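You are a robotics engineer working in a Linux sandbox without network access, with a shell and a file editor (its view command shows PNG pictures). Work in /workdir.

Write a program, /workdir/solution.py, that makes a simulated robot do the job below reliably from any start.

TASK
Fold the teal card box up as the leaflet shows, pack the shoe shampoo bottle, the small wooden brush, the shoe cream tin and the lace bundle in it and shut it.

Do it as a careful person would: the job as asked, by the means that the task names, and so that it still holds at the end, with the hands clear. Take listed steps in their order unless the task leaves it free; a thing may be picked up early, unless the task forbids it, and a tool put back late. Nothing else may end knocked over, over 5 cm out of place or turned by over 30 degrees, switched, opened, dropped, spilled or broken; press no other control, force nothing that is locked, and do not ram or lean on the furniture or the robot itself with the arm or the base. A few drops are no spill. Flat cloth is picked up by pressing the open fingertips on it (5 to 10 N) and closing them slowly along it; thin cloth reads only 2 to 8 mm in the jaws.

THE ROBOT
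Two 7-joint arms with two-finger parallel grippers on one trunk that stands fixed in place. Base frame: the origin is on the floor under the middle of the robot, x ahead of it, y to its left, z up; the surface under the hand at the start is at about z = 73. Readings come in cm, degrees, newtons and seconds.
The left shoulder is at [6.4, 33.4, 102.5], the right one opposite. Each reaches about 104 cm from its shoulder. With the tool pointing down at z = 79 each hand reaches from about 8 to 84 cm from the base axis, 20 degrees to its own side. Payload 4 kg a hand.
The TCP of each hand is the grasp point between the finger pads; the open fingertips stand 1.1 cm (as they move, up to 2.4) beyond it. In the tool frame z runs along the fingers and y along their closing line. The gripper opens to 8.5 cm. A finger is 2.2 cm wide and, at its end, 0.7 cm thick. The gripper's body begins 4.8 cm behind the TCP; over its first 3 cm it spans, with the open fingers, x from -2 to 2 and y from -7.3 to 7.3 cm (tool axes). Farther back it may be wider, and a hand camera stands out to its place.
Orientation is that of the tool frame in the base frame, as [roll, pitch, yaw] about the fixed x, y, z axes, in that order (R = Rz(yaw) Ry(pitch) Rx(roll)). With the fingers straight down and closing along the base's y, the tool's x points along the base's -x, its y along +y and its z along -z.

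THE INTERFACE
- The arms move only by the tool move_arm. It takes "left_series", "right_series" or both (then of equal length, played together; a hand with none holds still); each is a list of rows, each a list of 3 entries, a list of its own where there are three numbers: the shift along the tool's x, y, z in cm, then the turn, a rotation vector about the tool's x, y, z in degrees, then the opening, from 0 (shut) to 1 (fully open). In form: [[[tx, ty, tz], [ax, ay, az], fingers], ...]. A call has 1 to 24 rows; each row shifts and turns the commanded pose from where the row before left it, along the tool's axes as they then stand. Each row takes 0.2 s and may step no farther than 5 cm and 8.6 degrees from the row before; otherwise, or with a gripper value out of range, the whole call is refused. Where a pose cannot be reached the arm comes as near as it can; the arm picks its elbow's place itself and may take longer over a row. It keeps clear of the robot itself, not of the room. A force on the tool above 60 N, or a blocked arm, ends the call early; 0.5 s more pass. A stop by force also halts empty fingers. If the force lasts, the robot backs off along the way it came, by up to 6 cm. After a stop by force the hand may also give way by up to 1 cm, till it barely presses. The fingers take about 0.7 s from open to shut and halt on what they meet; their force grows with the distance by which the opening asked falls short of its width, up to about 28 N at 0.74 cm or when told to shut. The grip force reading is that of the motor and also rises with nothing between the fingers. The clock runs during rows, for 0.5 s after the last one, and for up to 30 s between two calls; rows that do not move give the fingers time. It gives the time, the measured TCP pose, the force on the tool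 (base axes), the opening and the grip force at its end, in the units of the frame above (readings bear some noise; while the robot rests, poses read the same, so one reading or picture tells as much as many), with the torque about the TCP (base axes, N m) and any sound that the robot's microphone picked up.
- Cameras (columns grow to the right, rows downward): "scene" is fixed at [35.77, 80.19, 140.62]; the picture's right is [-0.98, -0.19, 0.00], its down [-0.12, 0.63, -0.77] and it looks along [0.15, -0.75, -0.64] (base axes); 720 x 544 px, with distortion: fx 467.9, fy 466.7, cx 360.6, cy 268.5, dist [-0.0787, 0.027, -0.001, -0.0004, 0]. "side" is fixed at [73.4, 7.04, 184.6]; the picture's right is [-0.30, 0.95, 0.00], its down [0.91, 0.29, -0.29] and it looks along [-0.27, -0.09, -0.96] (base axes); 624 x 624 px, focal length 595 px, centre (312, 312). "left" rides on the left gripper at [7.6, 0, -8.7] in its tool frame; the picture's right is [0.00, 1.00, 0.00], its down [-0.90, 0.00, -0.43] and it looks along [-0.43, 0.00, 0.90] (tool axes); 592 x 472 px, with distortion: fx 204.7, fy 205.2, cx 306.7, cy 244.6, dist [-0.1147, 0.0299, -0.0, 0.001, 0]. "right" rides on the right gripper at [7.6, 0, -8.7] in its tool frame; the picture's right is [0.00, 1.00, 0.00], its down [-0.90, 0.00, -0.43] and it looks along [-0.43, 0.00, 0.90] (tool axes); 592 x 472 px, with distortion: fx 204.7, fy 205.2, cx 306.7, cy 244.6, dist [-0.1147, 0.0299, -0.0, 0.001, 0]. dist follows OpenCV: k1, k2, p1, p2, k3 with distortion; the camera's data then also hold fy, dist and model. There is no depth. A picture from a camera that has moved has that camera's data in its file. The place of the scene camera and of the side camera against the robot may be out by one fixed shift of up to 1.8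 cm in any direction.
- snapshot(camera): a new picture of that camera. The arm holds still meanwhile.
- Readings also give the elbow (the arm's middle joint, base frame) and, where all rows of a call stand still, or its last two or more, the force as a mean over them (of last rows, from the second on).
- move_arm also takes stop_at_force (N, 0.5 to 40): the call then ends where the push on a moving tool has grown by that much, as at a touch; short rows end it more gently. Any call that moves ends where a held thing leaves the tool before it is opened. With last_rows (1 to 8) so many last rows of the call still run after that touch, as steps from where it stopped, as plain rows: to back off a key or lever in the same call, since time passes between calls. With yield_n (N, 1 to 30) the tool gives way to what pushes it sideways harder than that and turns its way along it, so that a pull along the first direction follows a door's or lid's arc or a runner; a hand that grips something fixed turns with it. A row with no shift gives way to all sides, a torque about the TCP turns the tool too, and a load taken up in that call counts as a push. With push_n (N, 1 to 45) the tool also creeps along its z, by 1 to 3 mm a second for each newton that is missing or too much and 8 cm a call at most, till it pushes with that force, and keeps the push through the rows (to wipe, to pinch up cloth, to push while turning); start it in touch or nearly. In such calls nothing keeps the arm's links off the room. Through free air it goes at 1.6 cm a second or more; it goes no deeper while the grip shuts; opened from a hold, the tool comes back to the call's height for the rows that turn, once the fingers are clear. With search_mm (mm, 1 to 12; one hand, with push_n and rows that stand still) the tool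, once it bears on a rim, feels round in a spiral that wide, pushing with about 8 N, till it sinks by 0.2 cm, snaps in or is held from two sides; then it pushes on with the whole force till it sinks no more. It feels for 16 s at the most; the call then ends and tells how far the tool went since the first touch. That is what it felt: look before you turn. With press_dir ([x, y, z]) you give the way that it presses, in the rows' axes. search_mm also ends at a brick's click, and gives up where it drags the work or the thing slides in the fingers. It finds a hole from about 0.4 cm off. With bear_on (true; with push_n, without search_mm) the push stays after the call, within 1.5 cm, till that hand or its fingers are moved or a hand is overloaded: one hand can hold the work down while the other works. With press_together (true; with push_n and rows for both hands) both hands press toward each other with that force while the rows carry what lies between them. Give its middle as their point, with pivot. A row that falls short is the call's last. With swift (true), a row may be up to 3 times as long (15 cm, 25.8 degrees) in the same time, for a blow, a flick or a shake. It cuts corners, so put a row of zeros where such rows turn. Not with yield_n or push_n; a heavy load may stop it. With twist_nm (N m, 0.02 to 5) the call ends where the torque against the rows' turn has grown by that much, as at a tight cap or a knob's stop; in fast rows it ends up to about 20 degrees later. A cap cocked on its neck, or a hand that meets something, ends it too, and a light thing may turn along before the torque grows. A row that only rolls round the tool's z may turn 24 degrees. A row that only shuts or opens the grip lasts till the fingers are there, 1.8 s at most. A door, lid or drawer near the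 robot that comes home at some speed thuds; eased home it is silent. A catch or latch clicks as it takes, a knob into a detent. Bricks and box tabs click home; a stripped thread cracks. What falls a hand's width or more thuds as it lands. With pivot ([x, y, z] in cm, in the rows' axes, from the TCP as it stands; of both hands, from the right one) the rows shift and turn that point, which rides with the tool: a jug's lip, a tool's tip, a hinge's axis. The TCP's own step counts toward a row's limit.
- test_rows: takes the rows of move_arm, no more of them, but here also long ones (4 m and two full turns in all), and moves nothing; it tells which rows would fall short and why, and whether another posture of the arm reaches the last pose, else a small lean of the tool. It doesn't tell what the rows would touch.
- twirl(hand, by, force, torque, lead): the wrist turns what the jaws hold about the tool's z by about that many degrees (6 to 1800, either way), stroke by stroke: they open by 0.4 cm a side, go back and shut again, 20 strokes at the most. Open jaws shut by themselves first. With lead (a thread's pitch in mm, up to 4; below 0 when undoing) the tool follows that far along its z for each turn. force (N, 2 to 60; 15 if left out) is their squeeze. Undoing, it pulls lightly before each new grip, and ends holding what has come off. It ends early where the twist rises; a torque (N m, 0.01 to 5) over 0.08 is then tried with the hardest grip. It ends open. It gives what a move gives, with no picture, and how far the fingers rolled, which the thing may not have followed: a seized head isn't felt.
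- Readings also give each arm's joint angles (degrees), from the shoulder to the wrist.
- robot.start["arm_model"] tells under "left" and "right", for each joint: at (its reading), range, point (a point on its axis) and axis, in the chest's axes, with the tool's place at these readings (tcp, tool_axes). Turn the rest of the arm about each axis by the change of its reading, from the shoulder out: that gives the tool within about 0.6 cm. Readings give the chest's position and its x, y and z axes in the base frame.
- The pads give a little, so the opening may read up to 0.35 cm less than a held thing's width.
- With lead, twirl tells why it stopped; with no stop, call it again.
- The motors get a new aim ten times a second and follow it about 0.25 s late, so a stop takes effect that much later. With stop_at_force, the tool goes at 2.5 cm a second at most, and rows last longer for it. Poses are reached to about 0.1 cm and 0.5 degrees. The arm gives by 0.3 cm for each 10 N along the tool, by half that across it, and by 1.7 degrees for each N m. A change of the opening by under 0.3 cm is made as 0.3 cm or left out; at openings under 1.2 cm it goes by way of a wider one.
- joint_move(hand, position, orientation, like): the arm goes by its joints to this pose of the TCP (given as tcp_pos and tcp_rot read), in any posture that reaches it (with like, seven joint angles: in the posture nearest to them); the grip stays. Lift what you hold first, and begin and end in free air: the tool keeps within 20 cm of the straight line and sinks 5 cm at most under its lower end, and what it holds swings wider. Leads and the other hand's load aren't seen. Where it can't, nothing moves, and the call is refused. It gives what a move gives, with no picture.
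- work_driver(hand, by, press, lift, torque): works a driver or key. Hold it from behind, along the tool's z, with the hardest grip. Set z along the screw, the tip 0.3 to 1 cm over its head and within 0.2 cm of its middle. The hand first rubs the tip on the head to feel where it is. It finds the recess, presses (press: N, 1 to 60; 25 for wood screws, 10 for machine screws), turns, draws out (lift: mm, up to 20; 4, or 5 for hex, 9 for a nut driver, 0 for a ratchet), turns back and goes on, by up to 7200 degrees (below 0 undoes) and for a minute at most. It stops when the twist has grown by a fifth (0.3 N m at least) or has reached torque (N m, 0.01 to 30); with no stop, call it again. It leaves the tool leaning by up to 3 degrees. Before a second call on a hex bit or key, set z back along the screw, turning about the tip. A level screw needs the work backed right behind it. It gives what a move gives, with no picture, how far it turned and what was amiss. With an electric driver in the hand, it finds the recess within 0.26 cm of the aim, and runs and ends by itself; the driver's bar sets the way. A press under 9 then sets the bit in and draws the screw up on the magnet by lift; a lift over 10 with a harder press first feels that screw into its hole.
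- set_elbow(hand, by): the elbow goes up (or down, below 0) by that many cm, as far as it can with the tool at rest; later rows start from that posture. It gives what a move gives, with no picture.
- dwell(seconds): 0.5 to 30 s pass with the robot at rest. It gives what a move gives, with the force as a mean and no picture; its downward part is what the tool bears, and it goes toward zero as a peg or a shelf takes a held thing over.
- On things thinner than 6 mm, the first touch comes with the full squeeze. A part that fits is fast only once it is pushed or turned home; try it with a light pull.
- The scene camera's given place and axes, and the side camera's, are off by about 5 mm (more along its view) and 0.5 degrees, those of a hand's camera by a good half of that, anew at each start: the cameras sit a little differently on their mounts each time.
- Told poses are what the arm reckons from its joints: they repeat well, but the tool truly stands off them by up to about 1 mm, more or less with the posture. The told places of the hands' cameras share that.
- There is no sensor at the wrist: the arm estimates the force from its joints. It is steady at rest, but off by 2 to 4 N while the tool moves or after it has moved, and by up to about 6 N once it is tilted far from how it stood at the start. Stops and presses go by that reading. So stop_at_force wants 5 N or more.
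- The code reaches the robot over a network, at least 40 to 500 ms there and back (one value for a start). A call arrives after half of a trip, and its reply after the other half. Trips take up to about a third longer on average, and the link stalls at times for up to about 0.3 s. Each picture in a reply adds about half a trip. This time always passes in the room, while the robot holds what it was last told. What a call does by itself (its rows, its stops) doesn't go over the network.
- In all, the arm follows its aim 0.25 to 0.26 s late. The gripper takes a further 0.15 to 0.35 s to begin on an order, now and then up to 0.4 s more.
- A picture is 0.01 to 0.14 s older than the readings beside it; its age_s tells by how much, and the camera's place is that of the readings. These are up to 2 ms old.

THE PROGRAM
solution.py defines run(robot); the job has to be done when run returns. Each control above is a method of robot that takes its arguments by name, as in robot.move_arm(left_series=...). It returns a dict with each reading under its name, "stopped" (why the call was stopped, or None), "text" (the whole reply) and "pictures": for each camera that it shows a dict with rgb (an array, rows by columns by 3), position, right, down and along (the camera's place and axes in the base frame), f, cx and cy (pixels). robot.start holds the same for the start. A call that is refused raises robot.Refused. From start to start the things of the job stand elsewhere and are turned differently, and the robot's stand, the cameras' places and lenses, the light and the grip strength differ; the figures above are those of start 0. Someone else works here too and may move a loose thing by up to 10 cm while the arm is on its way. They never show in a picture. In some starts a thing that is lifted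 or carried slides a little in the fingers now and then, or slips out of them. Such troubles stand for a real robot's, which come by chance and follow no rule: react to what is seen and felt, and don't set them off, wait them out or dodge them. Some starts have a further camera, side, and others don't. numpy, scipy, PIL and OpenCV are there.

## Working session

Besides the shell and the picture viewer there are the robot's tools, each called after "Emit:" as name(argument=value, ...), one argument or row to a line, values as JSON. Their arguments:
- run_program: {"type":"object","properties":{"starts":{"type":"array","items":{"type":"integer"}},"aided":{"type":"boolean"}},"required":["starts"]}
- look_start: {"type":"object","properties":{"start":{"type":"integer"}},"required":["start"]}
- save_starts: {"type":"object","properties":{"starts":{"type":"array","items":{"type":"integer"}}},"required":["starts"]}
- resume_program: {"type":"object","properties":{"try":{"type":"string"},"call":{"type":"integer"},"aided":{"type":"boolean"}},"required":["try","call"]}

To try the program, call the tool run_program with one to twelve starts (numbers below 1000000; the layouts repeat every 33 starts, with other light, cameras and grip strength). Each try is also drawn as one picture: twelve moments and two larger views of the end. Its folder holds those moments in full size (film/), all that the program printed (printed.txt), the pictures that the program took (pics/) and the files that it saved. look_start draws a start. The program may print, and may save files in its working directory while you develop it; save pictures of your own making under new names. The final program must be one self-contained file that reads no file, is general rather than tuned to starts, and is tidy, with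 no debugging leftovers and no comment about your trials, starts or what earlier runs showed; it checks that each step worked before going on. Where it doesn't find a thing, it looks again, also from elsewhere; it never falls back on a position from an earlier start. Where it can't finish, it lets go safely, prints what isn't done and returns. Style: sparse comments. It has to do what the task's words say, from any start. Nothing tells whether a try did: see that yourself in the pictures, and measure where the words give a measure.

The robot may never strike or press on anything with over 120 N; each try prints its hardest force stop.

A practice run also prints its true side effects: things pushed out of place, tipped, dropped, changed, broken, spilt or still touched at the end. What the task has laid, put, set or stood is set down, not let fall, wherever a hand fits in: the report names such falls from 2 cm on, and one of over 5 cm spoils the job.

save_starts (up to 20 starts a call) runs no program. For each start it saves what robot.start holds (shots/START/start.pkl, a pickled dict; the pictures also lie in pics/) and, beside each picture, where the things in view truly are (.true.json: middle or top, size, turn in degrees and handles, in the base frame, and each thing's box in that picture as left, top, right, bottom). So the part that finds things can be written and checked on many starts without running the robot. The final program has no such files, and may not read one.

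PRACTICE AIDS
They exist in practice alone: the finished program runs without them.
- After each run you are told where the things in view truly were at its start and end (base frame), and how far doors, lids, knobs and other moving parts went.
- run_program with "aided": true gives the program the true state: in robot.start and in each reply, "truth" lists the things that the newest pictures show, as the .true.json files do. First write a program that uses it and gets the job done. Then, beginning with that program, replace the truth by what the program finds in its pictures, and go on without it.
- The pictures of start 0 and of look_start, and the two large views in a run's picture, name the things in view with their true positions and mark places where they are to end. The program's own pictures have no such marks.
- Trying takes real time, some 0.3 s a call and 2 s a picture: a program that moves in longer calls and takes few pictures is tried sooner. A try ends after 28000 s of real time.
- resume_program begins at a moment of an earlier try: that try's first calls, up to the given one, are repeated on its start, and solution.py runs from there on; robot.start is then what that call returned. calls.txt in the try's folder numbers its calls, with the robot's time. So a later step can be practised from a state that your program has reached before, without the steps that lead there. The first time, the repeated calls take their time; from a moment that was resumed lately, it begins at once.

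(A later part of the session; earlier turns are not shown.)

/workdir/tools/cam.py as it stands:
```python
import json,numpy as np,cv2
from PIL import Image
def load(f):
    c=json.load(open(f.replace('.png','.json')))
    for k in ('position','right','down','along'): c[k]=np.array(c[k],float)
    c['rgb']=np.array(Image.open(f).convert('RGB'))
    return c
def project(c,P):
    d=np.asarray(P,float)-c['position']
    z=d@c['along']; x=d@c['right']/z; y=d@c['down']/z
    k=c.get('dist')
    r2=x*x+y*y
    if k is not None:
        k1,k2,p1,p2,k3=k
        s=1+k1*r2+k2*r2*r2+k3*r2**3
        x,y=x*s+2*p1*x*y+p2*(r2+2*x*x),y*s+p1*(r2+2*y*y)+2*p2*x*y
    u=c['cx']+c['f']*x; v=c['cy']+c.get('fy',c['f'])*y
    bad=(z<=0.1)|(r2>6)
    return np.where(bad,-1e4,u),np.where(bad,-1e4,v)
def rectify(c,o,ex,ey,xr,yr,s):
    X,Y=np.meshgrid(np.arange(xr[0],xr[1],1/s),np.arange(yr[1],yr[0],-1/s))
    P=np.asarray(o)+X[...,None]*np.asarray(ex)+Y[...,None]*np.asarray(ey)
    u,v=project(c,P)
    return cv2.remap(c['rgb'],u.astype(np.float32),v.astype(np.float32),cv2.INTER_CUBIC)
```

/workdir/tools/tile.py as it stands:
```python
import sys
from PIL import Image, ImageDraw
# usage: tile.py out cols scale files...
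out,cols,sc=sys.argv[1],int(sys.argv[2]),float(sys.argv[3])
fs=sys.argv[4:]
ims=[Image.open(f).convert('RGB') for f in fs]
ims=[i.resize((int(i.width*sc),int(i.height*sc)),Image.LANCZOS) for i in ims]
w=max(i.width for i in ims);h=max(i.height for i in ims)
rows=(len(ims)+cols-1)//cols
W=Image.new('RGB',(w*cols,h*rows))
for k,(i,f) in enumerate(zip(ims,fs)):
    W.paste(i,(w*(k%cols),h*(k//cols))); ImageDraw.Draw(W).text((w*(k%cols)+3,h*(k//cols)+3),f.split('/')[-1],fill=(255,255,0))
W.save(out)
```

View /workdir/view/a.png

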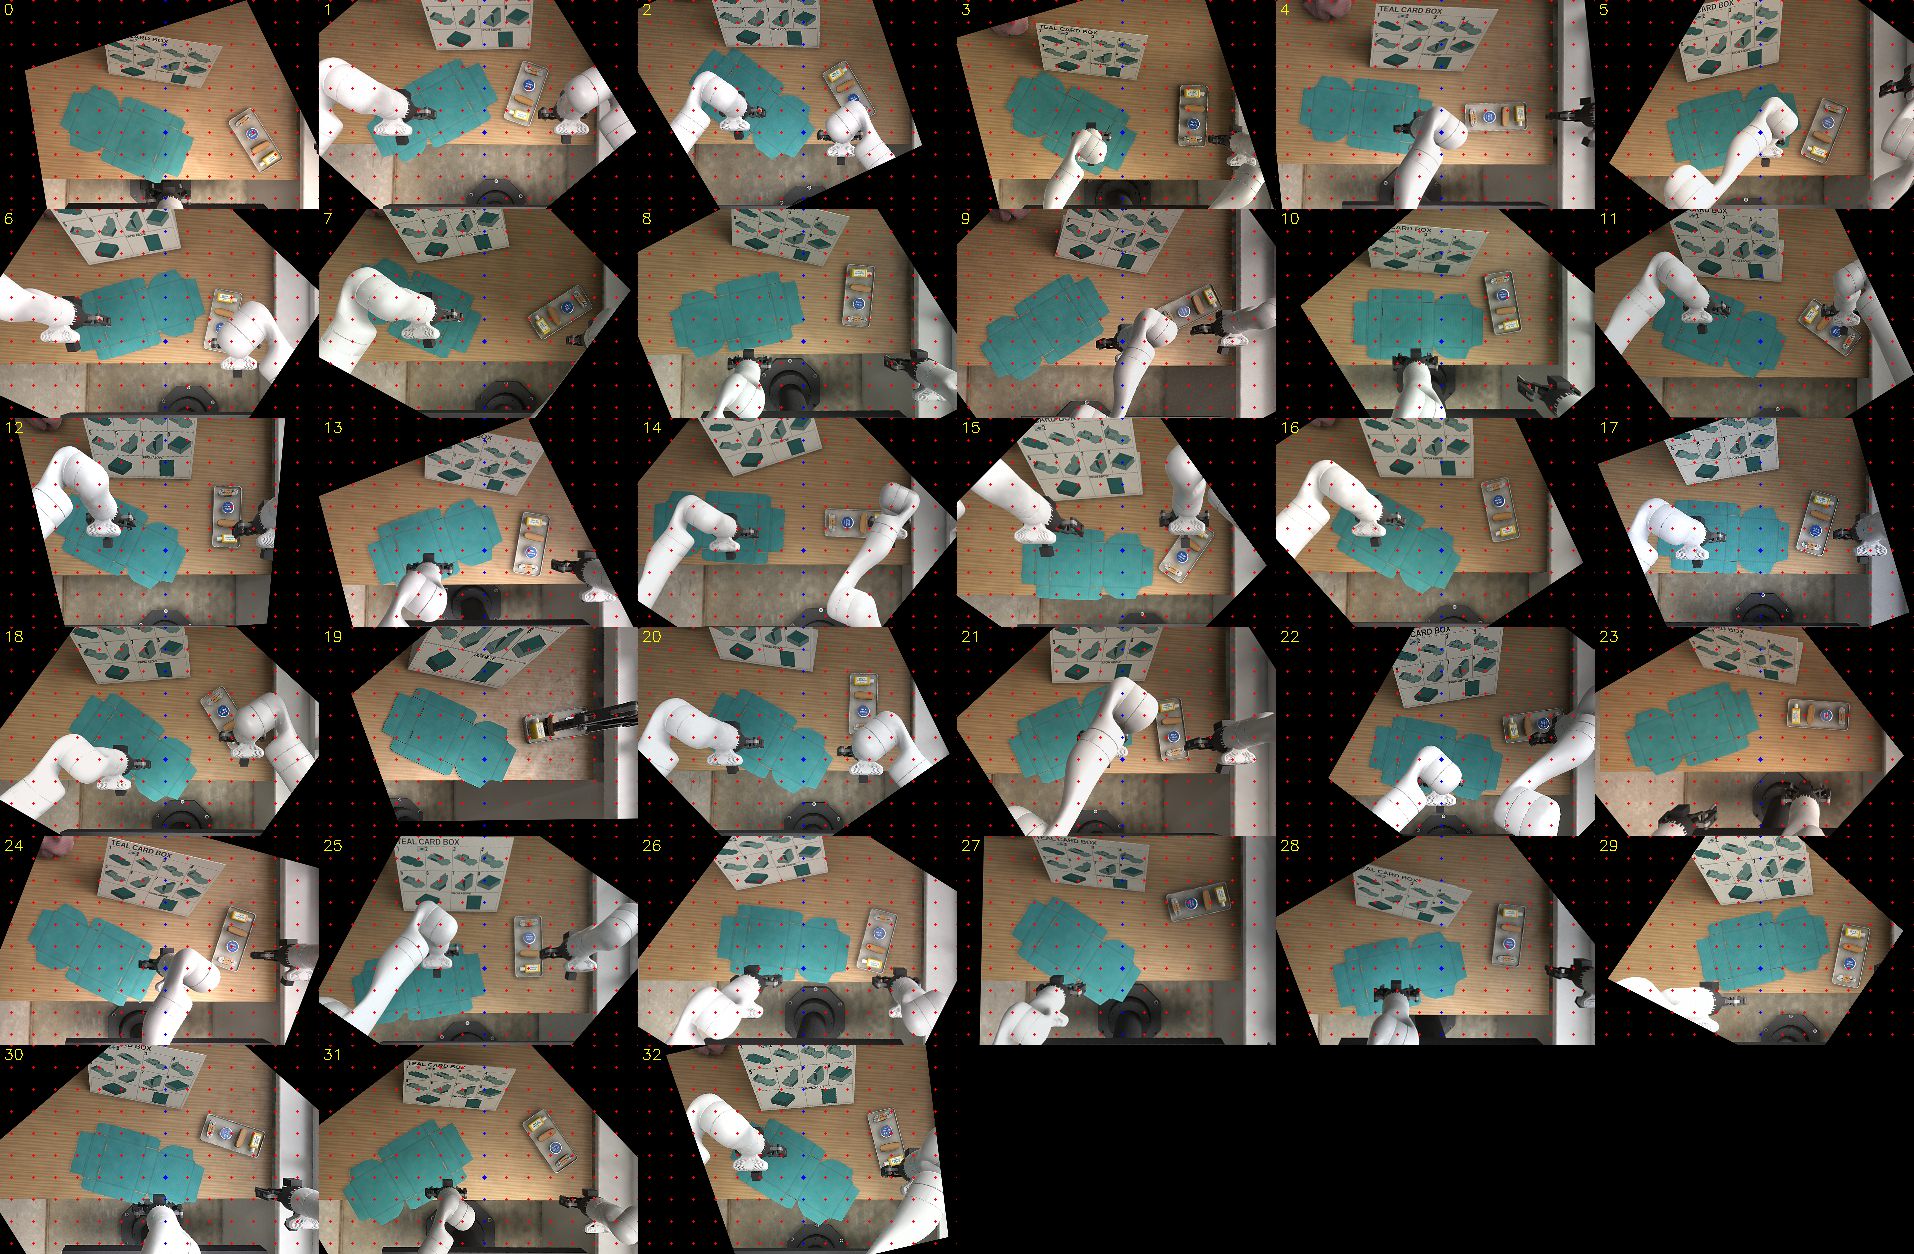

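```bash
cd /workdir
cat > dev/core.py <<'E'
import math

import cv2
import numpy as np
from scipy import optimize
from scipy.spatial.transform import Rotation

HANDS = ('left', 'right')
OTHER = {'left': 'right', 'right': 'left'}
SHOULDER = {'left': np.array([6.4, 33.4, 102.5]), 'right': np.array([6.4, -33.4, 102.5])}
FULL = 8.5
UP = np.array([0.0, 0.0, 1.0])


class Trouble(Exception):
    pass


def sin(deg):
    return math.sin(math.radians(deg))


def cos(deg):
    return math.cos(math.radians(deg))


def wrap(deg):
    return (deg + 180.0) % 360.0 - 180.0


def turn(vector):
    return Rotation.from_rotvec(np.asarray(vector, float), degrees=True).as_matrix()


def rotvec(matrix):
    return Rotation.from_matrix(matrix).as_rotvec(degrees=True)


def finger_reach(width):
    """How far the fingertips stand beyond the TCP at this opening."""
    return 2.36 - 1.26 * (max(width - 0.8, 0.0) / 7.7) ** 2.15


class Pose:
    """A hand: the point between its fingertips, the heading of its camera, the lean of its wrist, its opening."""

    def __init__(self, tip, heading, lean=(0.0, 0.0), width=0.0):
        self.tip = np.array(tip, float)
        self.heading = float(heading)
        self.lean = np.array(lean, float)
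        self.width = float(width)

    def but(self, **changes):
        return Pose(**{**vars(self), **changes})

    def shifted(self, by):
        return self.but(tip=self.tip + by)

    def axes(self):
        return turn([-self.lean[1], self.lean[0], 0]) @ turn([0, 0, self.heading]) @ np.diag([1.0, -1.0, -1.0])

    def tcp(self):
        return self.tip - self.axes()[:, 2] * finger_reach(self.width)

    def wrist(self):
        return self.tcp() - self.axes()[:, 2] * 31.0

    def toward(self, goal, part):
        mix = lambda a, b: a + (b - a) * part
        return Pose(mix(self.tip, goal.tip), mix(self.heading, goal.heading), mix(self.lean, goal.lean),
                    mix(self.width, goal.width))


class Arms:
    """Moves the hands through absolute poses and keeps the commanded ones."""

    def __init__(self, robot):
        self.robot = robot
        self.read = dict(robot.start)
        self.aim = {}
        for hand in HANDS:
            self.aim[hand] = self.actual(hand, min(self.read[hand + '_width'], FULL))
            if abs(self.aim[hand].heading) > 120:
                self.aim[hand].heading = self.near_heading(hand, self.aim[hand].heading)

    def near_heading(self, hand, heading):
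        roll = self.read[hand + '_joint angles'][6]
        guess = self.bearing(hand, self.read[hand + '_tcp_pos']) - roll
        return guess + wrap(heading - guess)

    def bearing(self, hand, point):
        return math.degrees(math.atan2(point[1] - SHOULDER[hand][1], point[0] - SHOULDER[hand][0]))

    def actual(self, hand, width=None):
        width = self.read[hand + '_width'] if width is None else width
        axes = Rotation.from_euler('xyz', self.read[hand + '_tcp_rot'], degrees=True).as_matrix()
        back = -axes[:, 2]
        side = math.hypot(back[0], back[1])
        lean = back[:2] / max(side, 1e-9) * math.degrees(math.atan2(side, back[2]))
        flat = turn([lean[1], -lean[0], 0]) @ axes
        heading = math.degrees(math.atan2(flat[1, 0], flat[0, 0]))
        if hand in self.aim:
            heading = self.aim[hand].heading + wrap(heading - self.aim[hand].heading)
        return Pose(np.array(self.read[hand + '_tcp_pos']) + axes[:, 2] * finger_reach(width), heading, lean, width)

    def force(self, hand):
        return np.array(self.read[hand + '_wrist_force'], float)

    def width(self, hand):
        return self.read[hand + '_width']

    def unwrapped(self, hand, pose):
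        """The same pose, with its heading inside the range of the last joint."""
        middle = self.bearing(hand, pose.wrist())
        return pose.but(heading=middle + wrap(pose.heading - middle))

    def steps(self, hand, poses, speed):
        out, last = [], self.aim[hand]
        for pose in poses:
            pose = self.unwrapped(hand, pose)
            swing = math.hypot(pose.heading - last.heading, np.linalg.norm(pose.lean - last.lean))
            count = max(1, math.ceil(np.linalg.norm(pose.tip - last.tip) / (0.2 * speed) - 1e-6),
                        math.ceil(np.linalg.norm(pose.tcp() - last.tcp()) / 4.5), math.ceil(swing / 7.5))
            out += [last.toward(pose, (i + 1) / count) for i in range(count)]
            last = pose
        return out

    def rows(self, hand, steps):
        out, last = [], self.aim[hand]
        for pose in steps:
            axes = last.axes()
            out.append([(axes.T @ (pose.tcp() - last.tcp())).tolist(), rotvec(axes.T @ pose.axes()).tolist(),
                        float(np.clip(pose.width / FULL, 0, 1))])
            last = pose
        return out

    def move(self, paths, speed=20.0, settle=0, **options):
        """Plays a list of poses for each hand. Gives the reason if the move was stopped."""
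        steps = {hand: self.steps(hand, poses, speed) for hand, poses in paths.items()}
        total = max(len(s) for s in steps.values()) + settle
        steps = {hand: s + s[-1:] * (total - len(s)) for hand, s in steps.items()}
        for first in range(0, total, 24):
            part = {hand: s[first:first + 24] for hand, s in steps.items()}
            self.read.update(self.robot.move_arm(
                **{hand + '_series': self.rows(hand, s) for hand, s in part.items()}, **options))
            for hand, s in part.items():
                self.aim[hand] = s[-1]
            self.heard()
            if self.read['stopped']:
                for hand, s in part.items():
                    self.aim[hand] = self.actual(hand, s[-1].width)
                return self.read['stopped']
        return None

    def heard(self):
        pass

    def go(self, hand, *poses, **options):
        return self.move({hand: list(poses)}, **options)

    def wait(self, seconds):
        self.read.update(self.robot.dwell(seconds=seconds))
        self.heard()

    def picture(self, camera):
        reply = self.robot.snapshot(camera=camera)
        self.read['truth'] = reply.get('truth')
        return reply['pictures'][camera]


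class Frame:
    """The blank's own axes: x across it, y from the front wall to the lid, z up from the table."""

    def __init__(self, x, y, yaw, z):
        self.origin = np.array([x, y, z], float)
        self.yaw = float(yaw)
        self.axes = turn([0, 0, yaw])

    def point(self, *p):
        return self.origin + self.axes @ np.array(p, float)

    def local(self, p):
        return (np.asarray(p, float) - self.origin) @ self.axes

    def pose(self, tip, heading, lean=(0.0, 0.0), width=0.0):
        return Pose(self.point(*tip), heading + self.yaw, self.axes[:2, :2] @ np.array(lean, float), width)
E
cat > dev/dbg.py <<'E'

SHORT = {'left side': 'LS', 'right side': 'RS', 'left front ear': 'lfe', 'right front ear': 'rfe', 'left back ear': 'lbe', 'right back ear': 'rbe',
         'front wall': 'FW', 'wall top': 'WT', 'inner wall': 'IW', 'back wall': 'BW', 'lid': 'LID', 'left lid wing': 'lw', 'right lid wing': 'rw', 'lid flap': 'FL'}
_KNOWN = {'stopped', 't', 'chest position', 'chest axes'}

def _heard(self):
    for line in self.read['text'].split('\n'):
        k = line.split(':')[0]
        if k in _KNOWN or k.startswith('left_') or k.startswith('right_') or 'joints allow' in k: continue
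        print('  !', '%.0f' % self.read['t'], line[:230])
Arms.heard = _heard

def truth(a):
    T = a.read.get('truth') or []
    if isinstance(T, dict): T = T.get('things', [])
    return {t['name'].replace('teal card box ', ''): t for t in T}

def true_frame(a):
    d = truth(a); b = d['teal card box']; c = np.array(b['centre'][:2])
    yaws = []
    for n, off in (('front wall', 90), ('back wall', -90), ('left side', 180), ('right side', 0)):
        if n in d:
            v = np.array(d[n]['pivot'][:2]) - c
            yaws.append(wrap(math.degrees(math.atan2(v[1], v[0])) + off - b['yaw']))
    return Frame(c[0], c[1], b['yaw'] + 0.7 * np.mean(yaws), 73.0)

def st(a, tag='', f=None, hands=()):
    d = truth(a); b = d.get('teal card box')
    s = ' '.join('%s=%.0f' % (SHORT[n], d[n]['now']) for n in SHORT if n in d and abs(d[n]['now']) > 0.7)
    for h in hands:
        p = f.local(a.actual(h).tip); F = a.force(h) @ f.axes
        s += ' %s(%.2f %.2f %.2f|%.0f %.0f %.0f|w%.1f)' % (h[0], *p, *F, a.width(h))
    print(tag, 't%.0f' % a.read['t'], s, b and '[%.1f %.1f %.1f y%.0f t%.0f]' % (*b['centre'], b['yaw'], b['tilt']))
E
cat > dev/build.sh <<'E'
#!/bin/bash
cd /workdir/dev; cat "$@" > ../solution.py; python3 -m py_compile ../solution.py && echo built
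E
chmod +x dev/build.sh
cat > dev/e4.py <<'E'

def drag(a, f, goal):
    h = 'left'
    head = 90 if abs(wrap(f.yaw)) > 90 else -90
    P = lambda fr, z: fr.pose((0, 3, z), head, width=FULL)
    a.go(h, P(f, 12)); a.go(h, P(f, 1.0)); a.go(h, P(f, -0.2), speed=2, settle=1); st(a, 'pressed', f, [h])
    a.go(h, P(goal, -0.2), speed=6, settle=1); st(a, 'dragged', goal, [h])
    a.go(h, P(goal, 12))

def hold(a, f, h, x, y, lean, head, depth=0.9):
    P = lambda z: f.pose((x, y, z), head, lean)
    a.go(h, P(10)); a.go(h, P(1.5)); a.go(h, P(0.45 - depth), speed=3, settle=1)

def raise_side(a, f, h, s, y, head, top=135):
    # s: +1 right side, -1 left side
    def P(x, z): return f.pose((s * (x + 0.55), y, z), head)
    a.go(h, P(17, 10)); a.go(h, P(17, 0.6)); a.go(h, P(17, -0.25), P(15.0, -0.25), speed=3, settle=1); st(a, 'edge', f, [h])
    def A(t):
        r = np.interp(t, [0, 45, 70], [4.9, 4.9, 5.3])
        return P(10.15 + r * cos(t), r * sin(t) + 0.1 * sin(t) - np.interp(t, [0, 10], [0.2, 0]))
    a.go(h, *[A(t) for t in range(3, 67, 3)]); st(a, 'up', f, [h])
    def Q(t):
        if t <= 90: return P(10.15 + 5.8 * cos(t), 5.8 * sin(t) - 0.5)
        return P(10.15 + 5.2 * cos(t) + 0.1 * sin(t), 0.1 + 5.2 * sin(t) - 0.1 * cos(t))
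    a.go(h, *[Q(t) for t in list(range(72, top, 6)) + [top]], settle=1); st(a, 'over', f, [h])
    a.wait(10)
    a.go(h, *[Q(t) for t in range(top, 80, -10)], P(13.5, 5.2), P(13.5, 10)); st(a, 'rest', f, [h])

def fold_ear(a, f, h, s, e, head, gap=0.0):
    # e: +1 back, -1 front
    w = 5.0
    def P(t, n, w=w, z=3.2): return f.pose((s * (10.15 - n + w / 2), e * (8.82 + t), z), head, width=w)
    a.go(h, P(3.6, -3.6, z=10)); a.go(h, P(3.6, -3.6), settle=1)
    a.go(h, P(3.6, 1.0), P(2.6, 3.0), P(0.5, 3.6), speed=5); st(a, 'ear90', f, [h])
    a.go(h, P(-2.8, 3.4), speed=5); st(a, 'ear130', f, [h])
    a.go(h, P(-3.2, 2.0, 3.0), P(-3.2, 0.3 + gap, 0.4 + gap), speed=3, settle=4); st(a, 'pinch', f, [h])
    a.go(h, P(-3.2, 1.5, 3.5), settle=3); a.go(h, P(-3.2, 1.5, 3.5, 10)); st(a, 'ear', f, [h])

def run(robot):
    a = Arms(robot)
    print([(h, a.aim[h].heading) for h in HANDS])
    f = true_frame(a)
    goal = Frame(57, 15, 0, 73)
    drag(a, f, goal)
    a.picture('side'); f = true_frame(a)
    hold(a, f, 'right', -3, -2, (-15, -30), 150); st(a, 'hold', f, ['right'])
    raise_side(a, f, 'left', 1, 2, 90)
    a.go('right', a.aim['right'].shifted(UP * 10))
    f = true_frame(a)
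    hold(a, f, 'right', 2, -2, (0, -35), 0); st(a, 'hold', f, ['right'])
    raise_side(a, f, 'left', -1, 2, 90)
    a.picture('side')
    fold_ear(a, f, 'left', -1, 1, 90, 0.6)
    a.picture('scene')
E
dev/build.sh core.py dbg.py e4.py
```

```text
built
```

Emit:
run_program(
  starts=[1],
  aided=true,
)

```text
start 1: the program ran to its end; ended at 102 s after 38 calls; force stops 0; side effects: none; picture: runs/014_start1/film.png
truly, at the start (base frame, cm): teal card box middle [63.1, 17.9, 73.1], turned 28.0 degrees; shoe shampoo bottle middle [57.8, -14.7, 74.4], turned 73.0 degrees; teal card box inside top [63.0, 18.0, 73.3], turned 28.0 degrees; small wooden brush middle [64.1, -16.7, 74.5], turned 68.0 degrees; shoe cream tin middle [70.7, -19.0, 74.4], turned 71.0 degrees; lace bundle middle [77.3, -21.2, 74.3], turned 75.0 degrees; teal card box left back ear middle [46.0, 22.1, 73.1], turned to 0.0 degrees (shut 90.0, open 0.0); teal card box left side middle [51.6, 11.7, 73.1], turned to 0.0 degrees (shut 90.0, open 0.0); teal card box back wall middle [57.4, 28.5, 73.1], turned to -0.0 degrees (shut 90.0, open 0.0); cream goods tray middle [67.3, -17.8, 73.6], turned 71.0 degrees; teal card box left lid wing middle [41.2, 33.4, 73.1], turned to 0.0 degrees (shut 90.0, open 0.0); teal card box left front ear middle [57.1, 1.4, 73.1], turned to -0.0 degrees (shut 90.0, open 0.0); teal card box lid middle [51.9, 38.7, 73.1], turned to -0.0 degrees (shut 90.0, open 0.0); teal card box front wall middle [68.8, 7.2, 73.1], turned to -0.0 degrees (shut 90.0, open 0.0); teal card box right back ear middle [69.0, 34.4, 73.1], turned to 0.0 degrees (shut 90.0, open 0.0); teal card box wall top middle [70.3, 4.4, 73.1], turned to 0.0 degrees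 (shut 90.0, open 0.0)
truly, at the end (base frame, cm): teal card box middle [60.2, 16.2, 73.2], turned 25.0 degrees; shoe shampoo bottle middle [57.8, -14.7, 74.4], turned 73.0 degrees; teal card box inside top [60.2, 16.4, 73.3], turned 25.0 degrees; small wooden brush middle [64.1, -16.7, 74.5], turned 68.0 degrees; shoe cream tin middle [70.7, -19.0, 74.4], turned 71.0 degrees; lace bundle middle [77.3, -21.2, 74.3], turned 75.0 degrees; teal card box left side middle [48.4, 10.8, 73.2], turned to 0.0 degrees (shut 90.0, open 0.0); teal card box left back ear middle [43.5, 21.5, 73.2], turned to 0.0 degrees (shut 90.0, open 0.0); teal card box back wall middle [55.2, 27.2, 73.2], turned to -0.0 degrees (shut 90.0, open 0.0); teal card box left front ear middle [53.3, 0.1, 73.2], turned to 0.0 degrees (shut 90.0, open 0.0); teal card box left lid wing middle [39.3, 33.0, 73.1], turned to 0.0 degrees (shut 90.0, open 0.0); teal card box front wall middle [65.3, 5.3, 73.2], turned to -0.0 degrees (shut 90.0, open 0.0); teal card box lid middle [50.4, 37.7, 73.2], turned to 0.0 degrees (shut 90.0, open 0.0); cream goods tray middle [67.3, -17.8, 73.6], turned 71.0 degrees; teal card box wall top middle [66.6, 2.3, 73.2], turned to 0.0 degrees (shut 90.0, open 0.0); teal card box right side middle [72.1, 21.7, 73.2], turned to -0.0 degrees (shut 90.0, open 0.0)
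truly, parts that move: teal card box left back ear turns from 90 (shut) to 0 (open) degrees: 0 at the start, 0 to 0 on the way, 0 at the end; teal card box left side turns from 90 (shut) to 0 (open) degrees: 0 at the start, 0 to 0 on the way, 0 at the end; teal card box back wall turns from 90 (shut) to 0 (open) degrees: -0 at the start, -0 to -0 on the way, -0 at the end; teal card box left lid wing turns from 90 (shut) to 0 (open) degrees: 0 at the start, 0 to 0 on the way, 0 at the end; teal card box left front ear turns from 90 (shut) to 0 (open) degrees: -0 at the start, -0 to -0 on the way, 0 at the end; teal card box lid turns from 90 (shut) to 0 (open) degrees: -0 at the start, -0 to -0 on the way, 0 at the end; teal card box front wall turns from 90 (shut) to 0 (open) degrees: -0 at the start, -0 to -0 on the way, -0 at the end; teal card box right back ear turns from 90 (shut) to 0 (open) degrees: 0 at the start, 0 to 0 on the way, 0 at the end
[('left', -180.00000000000006), ('right', -179.90008726650692)]
pressed t7  l(0.10 2.93 0.29|2 -0 6|w8.6) [63.1 17.9 73.1 y28 t0]
dragged t9  l(0.30 3.03 0.27|4 1 6|w8.6) [61.3 16.6 73.1 y25 t0]
  ! 14 right hand out of reach, approached as far as the arm can: row 10 (row 10: joint 6, 7 at its end (1 is at the shoulder); short by 0.8 cm and 7.0 degrees)
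  ! 15 right hand out of reach, approached as far as the arm can: row 1 (row 1: joint 6, 7 at its end (1 is at the shoulder); short by 0.9 cm and 7.0 degrees)
  ! 16 right hand out of reach, approached as far as the arm can: row 1 (row 1: joint 6, 7 at its end (1 is at the shoulder); short by 1.9 cm and 0.0 degrees)
  ! 18 right hand out of reach, approached as far as the arm can: row 4 (row 4: joint 6, 7 at its end (1 is at the shoulder); short by 0.6 cm and 1.0 degrees)
hold t18  r(-21.85 -29.21 20.87|0 0 1|w0.0) [61.3 16.6 73.1 y25 t0]
edge t29  l(15.60 2.02 0.03|3 1 4|w0.0) [60.4 16.3 73.2 y25 t0]
up t34  l(12.82 1.96 4.95|0 -0 -1|w0.0) [60.2 16.2 73.2 y25 t0]
over t37  l(7.08 1.97 3.86|1 0 1|w0.0) [60.2 16.2 73.2 y25 t0]
rest t51  l(14.05 1.98 10.10|1 -1 -2|w0.0) [60.2 16.2 73.2 y25 t0]
hold t60  r(-19.11 -25.90 20.29|-0 0 3|w0.0) [60.2 16.2 73.2 y25 t0]
edge t66  l(-17.42 2.08 -0.26|-22 0 6|w0.0) [60.2 16.2 73.2 y25 t0]
up t72  l(-12.82 2.03 4.94|1 -2 0|w0.0) [60.2 16.2 73.2 y25 t0]
over t75  l(-7.04 2.01 3.85|-0 -0 -1|w0.0) [60.2 16.2 73.2 y25 t0]
rest t88  l(-14.11 2.00 10.07|1 -1 0|w0.0) [60.2 16.2 73.2 y25 t0]
ear90 t95  l(-9.03 9.31 3.23|0 -1 1|w5.0) [60.2 16.2 73.2 y25 t0]
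ear130 t96  l(-9.25 6.06 3.19|2 -1 1|w5.0) [60.2 16.2 73.2 y25 t0]
pinch t98  l(-9.71 5.67 3.18|1 -1 0|w0.9) [60.2 16.2 73.2 y25 t0]
ear t101  l(-10.39 5.65 10.09|1 -1 1|w3.5) [60.2 16.2 73.2 y25 t0]
```

```bash
cd /workdir; python3 - <<'E'
import pickle,numpy as np,math
for s in range(0,33,2):
    for s in (s,s+1)[:1+(s==0)]:
        d=pickle.load(open(f'shots/{s}/start.pkl','rb'))
        print(s,d['left_joint angles'],d['left_tcp_rot'][2],'|',d['right_joint angles'],d['right_tcp_rot'][2],d['right_tcp_pos'])
E
python3 tools/tile.py view/a.png 4 0.6 runs/014_start1/film/0[0-7]*
```

```text
0 [43.6, 20.6, -1.1, 89.3, 0.4, 70.0, 135.2] 180.0 | [0.8, 33.5, 45.9, 78.9, -23.9, 77.6, -134.5] -179.9 [51.5, -54.78, 99.36]
1 [-6.1, 27.6, -38.3, 77.6, 16.9, 80.5, 148.2] 180.0 | [-26.0, 32.8, -56.4, 83.3, 27.5, 78.5, 148.4] -179.9 [51.77, -26.89, 101.2]
2 [-4.5, 29.2, -39.3, 76.0, 18.2, 81.1, 146.0] -179.9 | [-3.7, 19.2, -41.3, 84.1, 12.6, 81.5, 142.1] -180.0 [43.47, -14.94, 106.87]
4 [-13.2, 33.1, -47.7, 88.3, 25.4, 69.9, 141.4] -180.0 | [-30.6, 39.6, -61.4, 80.3, 34.7, 80.2, 149.3] -179.9 [54.62, -30.84, 99.29]
6 [-2.8, 32.5, -41.9, 75.4, 21.3, 80.0, 141.9] 180.0 | [-46.5, 39.3, -88.5, 93.7, 39.4, 86.2, 135.2] 179.9 [45.15, -30.31, 102.84]
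8 [-20.2, 33.5, -56.1, 88.9, 28.6, 73.1, 139.9] -179.9 | [-31.1, 30.9, -57.5, 87.6, 26.5, 76.1, 150.8] 179.9 [50.12, -29.2, 100.64]
10 [5.9, 34.6, -30.9, 77.9, 17.8, 72.3, 142.3] -180.0 | [-29.4, 33.5, -71.7, 81.5, 31.6, 87.2, 139.3] 180.0 [48.77, -24.06, 105.74]
12 [-1.8, 31.3, -36.0, 80.5, 18.5, 74.2, 144.7] -180.0 | [-38.3, 33.7, -79.2, 85.2, 33.1, 88.0, 139.9] 180.0 [46.93, -27.34, 106.14]
14 [-1.5, 29.2, -34.6, 77.4, 16.4, 78.4, 147.1] 180.0 | [26.3, 33.0, 52.2, 77.9, -25.8, 81.4, -154.9] 180.0 [55.63, -35.95, 101.58]
16 [4.2, 32.4, -33.2, 73.5, 17.4, 79.0, 143.5] -180.0 | [-57.0, 10.0, -10.3, 108.5, 1.9, 61.7, -134.1] 179.9 [29.25, -58.67, 98.07]
18 [21.6, 28.0, -19.9, 84.0, 9.8, 69.8, 137.3] -180.0 | [-31.0, 40.5, -61.1, 82.6, 35.6, 77.7, 148.3] -180.0 [54.52, -30.94, 97.57]
20 [1.1, 30.6, -32.5, 78.7, 16.4, 75.4, 146.0] -180.0 | [-22.4, 32.7, -58.7, 87.6, 28.4, 75.9, 140.7] 180.0 [49.44, -22.43, 99.79]
22 [52.4, 23.3, 8.3, 86.7, -3.5, 70.3, 136.5] 180.0 | [35.6, 39.5, 72.3, 91.2, -38.3, 77.8, -138.7] -180.0 [52.13, -37.76, 96.65]
24 [7.1, 33.3, -30.8, 72.1, 16.7, 79.0, 143.0] -180.0 | [-28.5, 46.3, -67.4, 80.2, 42.5, 80.9, 141.5] -179.9 [55.93, -28.25, 96.52]
26 [11.0, 35.1, -29.9, 67.1, 16.8, 81.8, 141.5] 179.8 | [-38.4, 38.8, -64.6, 86.1, 35.4, 77.5, 151.1] -180.0 [52.42, -34.38, 98.28]
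28 [-5.6, 28.1, -34.6, 85.3, 16.4, 71.7, 149.0] -180.0 | [28.9, 43.5, 67.0, 80.7, -39.9, 81.4, -142.2] 180.0 [57.07, -38.2, 96.53]
30 [22.0, 23.6, -16.9, 77.5, 6.8, 79.9, 141.2] 180.0 | [-41.6, 38.3, -75.5, 88.8, 37.3, 82.1, 143.7] 179.9 [49.28, -31.89, 100.98]
32 [10.3, 35.8, -31.1, 68.8, 17.9, 80.0, 140.4] 180.0 | [47.1, 26.5, 75.3, 92.1, -25.9, 81.5, -149.4] -180.0 [46.99, -34.83, 104.03]
```

View /workdir/view/a.png

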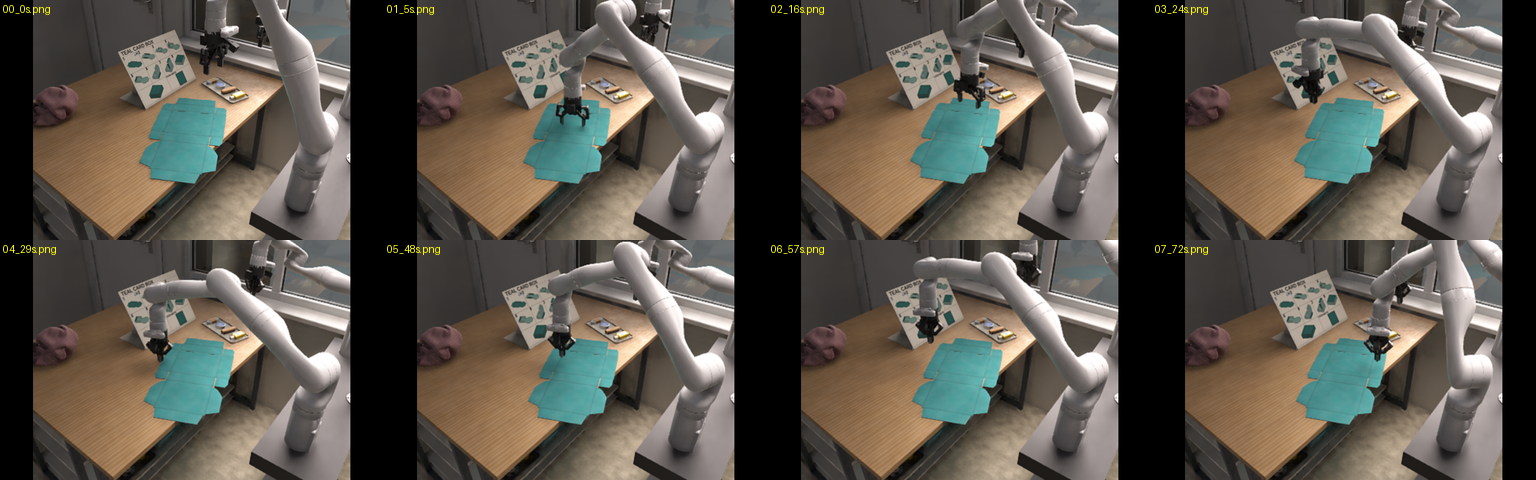

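```bash
cd /workdir; python3 - <<'E'
s=open('dev/core.py').read()
s=s.replace("guess = self.bearing(hand, self.read[hand + '_tcp_pos']) - roll","guess = self.bearing(hand, self.read[hand + '_tcp_pos']) + (roll if hand == 'right' else -roll)")
s=s.replace("""            if abs(self.aim[hand].heading) > 120:
                self.aim[hand].heading = self.near_heading(hand, self.aim[hand].heading)""","""            self.aim[hand].heading = self.near_heading(hand, self.aim[hand].heading)""")
s=s.replace("""            if self.read['stopped']:
                for hand, s in part.items():
                    self.aim[hand] = self.actual(hand, s[-1].width)
                return self.read['stopped']""","""            short = [line for line in self.read['text'].splitlines() if 'short by' in line or 'out of reach' in line]
            if self.read['stopped'] or short:
                for hand, s in part.items():
                    self.aim[hand] = self.actual(hand, s[-1].width)
                return self.read['stopped'] or short[0]""")
open('dev/core.py','w').write(s)
E
cat > dev/e5.py <<'E'

def run(robot):
    a = Arms(robot)
    print([(h, a.aim[h].heading) for h in HANDS])
    f = true_frame(a)
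    h='left'
    P=lambda x,y,z: f.pose((x,y,z),-90)
    a.go(h,P(0,5,12)); a.go(h,P(0,5,1)); a.go(h,P(0,5,-0.3),speed=2,settle=1); st(a,'pressed',f,[h])
    a.go(h,P(-2,5,-0.3),speed=3,settle=1); st(a,'-2x',f,[h])
    a.go(h,P(-2,8,-0.3),speed=8,settle=1); st(a,'+3y',f,[h])
    a.go(h,P(-2,8,-0.9),P(-2,5,-0.9),speed=3,settle=1); st(a,'hard -3y',f,[h])
    a.go(h,P(-2,5,8))
    f = true_frame(a)
    g = Frame(57,15,0,73)
    L=lambda fr,z: fr.pose((0,24,z),-90)
    R=lambda fr,z: fr.pose((0,-12,z),90,(-10,-10))
    a.move({'left':[L(f,10)],'right':[R(f,10)]})
    a.move({'left':[L(f,1)],'right':[R(f,1)]})
    a.move({'left':[L(f,-0.3)],'right':[R(f,-0.1)]},speed=2,settle=1); st(a,'two',f,HANDS)
    fs=[Frame(*(f.origin+(g.origin-f.origin)*k/20)[:2],f.yaw+(g.yaw-f.yaw)*k/20,73) for k in range(1,21)]
    a.move({'left':[L(k,-0.3) for k in fs],'right':[R(k,-0.1) for k in fs]},settle=1); st(a,'turned',g,HANDS)
    a.move({'left':[L(g,10)],'right':[R(g,10)]})
    f = true_frame(a); g=Frame(57,15,15,73)
    P=lambda fr,z: fr.pose((13,11,z),180+0,width=FULL)
    P=lambda fr,z: fr.pose((0,35,z),90,width=FULL)
    a.go(h,P(f,10));a.go(h,P(f,1));a.go(h,P(f,-0.3),speed=2,settle=1); st(a,'flap',f,[h])
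    fs=[Frame(*(f.origin+(g.origin-f.origin)*k/20)[:2],f.yaw+(g.yaw-f.yaw)*k/20,73) for k in range(1,21)]
    a.go(h,*[P(k,-0.3) for k in fs],settle=1); st(a,'turned',g,[h])
    a.go(h,P(g,10))
E
dev/build.sh core.py dbg.py e5.py
```

```text
built
```

Emit:
run_program(
  starts=[1],
  aided=true,
)

```text
start 1: the program ran to its end; ended at 43 s after 18 calls; force stops 0; side effects: none; picture: runs/015_start1/film.png
truly, at the start (base frame, cm): teal card box middle [63.1, 17.9, 73.1], turned 28.0 degrees; shoe shampoo bottle middle [57.8, -14.7, 74.4], turned 73.0 degrees; teal card box inside top [63.0, 18.0, 73.3], turned 28.0 degrees; small wooden brush middle [64.1, -16.7, 74.5], turned 68.0 degrees; shoe cream tin middle [70.7, -19.0, 74.4], turned 71.0 degrees; lace bundle middle [77.3, -21.2, 74.3], turned 75.0 degrees; teal card box left back ear middle [46.0, 22.1, 73.1], turned to 0.0 degrees (shut 90.0, open 0.0); teal card box left side middle [51.6, 11.7, 73.1], turned to 0.0 degrees (shut 90.0, open 0.0); teal card box back wall middle [57.4, 28.5, 73.1], turned to -0.0 degrees (shut 90.0, open 0.0); cream goods tray middle [67.3, -17.8, 73.6], turned 71.0 degrees; teal card box left lid wing middle [41.2, 33.4, 73.1], turned to 0.0 degrees (shut 90.0, open 0.0); teal card box left front ear middle [57.1, 1.4, 73.1], turned to -0.0 degrees (shut 90.0, open 0.0); teal card box lid middle [51.9, 38.7, 73.1], turned to -0.0 degrees (shut 90.0, open 0.0); teal card box front wall middle [68.8, 7.2, 73.1], turned to -0.0 degrees (shut 90.0, open 0.0); teal card box right back ear middle [69.0, 34.4, 73.1], turned to 0.0 degrees (shut 90.0, open 0.0); teal card box wall top middle [70.3, 4.4, 73.1], turned to 0.0 degrees (shut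 90.0, open 0.0)
truly, at the end (base frame, cm): teal card box middle [57.6, 15.1, 73.2], turned 14.0 degrees; shoe shampoo bottle middle [57.8, -14.7, 74.4], turned 73.0 degrees; teal card box inside top [57.6, 15.3, 73.3], turned 14.0 degrees; small wooden brush middle [64.1, -16.7, 74.5], turned 68.0 degrees; shoe cream tin middle [70.7, -19.0, 74.4], turned 71.0 degrees; lace bundle middle [77.3, -21.2, 74.3], turned 75.0 degrees; teal card box lid flap middle [49.4, 48.9, 73.2], turned to 0.0 degrees (shut 90.0, open 0.0); teal card box front wall middle [60.5, 3.4, 73.2], turned to -0.0 degrees (shut 90.0, open 0.0); teal card box wall top middle [61.3, 0.3, 73.2], turned to 0.1 degrees (shut 90.0, open 0.0); teal card box lid middle [52.0, 38.1, 73.1], turned to -0.0 degrees (shut 90.0, open 0.0); teal card box inner wall middle [62.1, -2.8, 73.2], turned to -0.0 degrees (shut 90.0, open 0.0); teal card box left front ear middle [47.8, 0.6, 73.2], turned to 0.0 degrees (shut 90.0, open 0.0); teal card box left lid wing middle [40.3, 35.6, 73.2], turned to 0.0 degrees (shut 90.0, open 0.0); teal card box right lid wing middle [63.6, 41.3, 73.2], turned to 0.1 degrees (shut 90.0, open 0.0); teal card box left side middle [45.0, 12.0, 73.2], turned to 0.0 degrees (shut 90.0, open 0.0); teal card box right front ear middle [73.1, 6.8, 73.2], turned to 0.0 degrees (shut 90.0, open 0.0)
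truly, parts that move: teal card box left back ear turns from 90 (shut) to 0 (open) degrees: 0 at the start, 0 to 0.1 on the way, 0.1 at the end; teal card box left side turns from 90 (shut) to 0 (open) degrees: 0 at the start, 0 to 0 on the way, 0 at the end; teal card box back wall turns from 90 (shut) to 0 (open) degrees: -0 at the start, -0 to -0 on the way, -0 at the end; teal card box left lid wing turns from 90 (shut) to 0 (open) degrees: 0 at the start, 0 to 0 on the way, 0 at the end; teal card box left front ear turns from 90 (shut) to 0 (open) degrees: -0 at the start, -0 to -0 on the way, 0 at the end; teal card box lid turns from 90 (shut) to 0 (open) degrees: -0 at the start, -0 to -0 on the way, -0 at the end; teal card box front wall turns from 90 (shut) to 0 (open) degrees: -0 at the start, -0 to -0 on the way, -0 at the end; teal card box right back ear turns from 90 (shut) to 0 (open) degrees: 0 at the start, 0 to 0.1 on the way, 0.1 at the end
[('left', -180.00000000000006), ('right', 180.09991273349306)]
pressed t7  l(0.05 4.98 0.32|-2 2 11|w0.0) [63.1 17.9 73.1 y28 t0]
-2x t9  l(-1.52 4.91 0.32|6 -0 10|w0.0) [61.9 17.2 73.1 y28 t0]
+3y t10  l(-1.86 7.59 0.32|1 -4 7|w0.0) [60.7 19.0 73.2 y28 t0]
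hard -3y t12  l(-1.51 5.36 0.29|0 8 20|w0.0) [61.9 17.4 73.1 y28 t0]
two t20  l(0.05 24.00 0.30|-1 -1 15|w0.0) r(0.01 -11.99 0.49|-3 -0 9|w0.0) [61.9 17.2 73.1 y28 t0]
turned t25  l(-0.05 24.13 0.31|-6 0 11|w0.0) r(0.46 -11.93 0.51|5 2 7|w0.0) [59.6 15.5 73.2 y9 t0]
flap t36  l(0.18 35.03 0.26|1 -2 9|w8.6) [59.5 15.5 73.2 y9 t0]
turned t42  l(0.52 35.06 0.24|5 -0 8|w8.7) [57.7 15.2 73.2 y14 t0]
  ! 43 stopped in row 3 (left hand): the held thing left the tool; the commanded pose is now the measured one
```

```bash
cd /workdir
python3 - <<'E'
s=open('dev/e4.py').read()
i=s.index("def drag"); j=s.index("def hold")
s=s[:i]+'''def drag(a, f, g):
    L=lambda fr,z: fr.pose((0,24,z),-90)
    R=lambda fr,z: fr.pose((0,-12,z),90,(-10,-10))
    a.move({'left':[L(f,6),L(f,1)],'right':[R(f,6),R(f,1)]})
    a.move({'left':[L(f,-0.3)],'right':[R(f,-0.1)]},speed=3,settle=1)
    fs=[Frame(*(f.origin+(g.origin-f.origin)*k/16)[:2],f.yaw+(g.yaw-f.yaw)*k/16,73) for k in range(1,21)]
    a.move({'left':[L(k,-0.3) for k in fs],'right':[R(k,-0.1) for k in fs]},settle=1); st(a,'turned',g,HANDS)
    a.move({h:[a.aim[h].shifted(UP*8)] for h in HANDS})

'''+s[j:]
i=s.index("def run")
s=s[:i]+'''def run(robot):
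    a = Arms(robot)
    f = true_frame(a)
    goal = Frame(57.5, 15, 0, 73)
    for i in range(2):
        drag(a, f, goal); f = true_frame(a)
    a.picture('side'); f = true_frame(a)
    hold(a, f, 'right', -3, -2, (-15, -30), 150); st(a, 'hold', f, ['right'])
    raise_side(a, f, 'left', 1, 2, 90)
    a.go('right', a.aim['right'].shifted(UP * 10))
    f = true_frame(a)
    hold(a, f, 'right', 2, -2, (0, -35), 0); st(a, 'hold', f, ['right'])
    raise_side(a, f, 'left', -1, 2, 90)
    a.picture('side')
    fold_ear(a, f, 'left', -1, 1, 90, 0.6)
    a.picture('scene')
'''
s=s.replace("a.go(h, P(0.45 - depth)","a.go(h, P(0.6 - depth)").replace("depth=0.9","depth=1.2")
open('dev/e4.py','w').write(s)
E
dev/build.sh core.py dbg.py e4.py
```

```text
built
```

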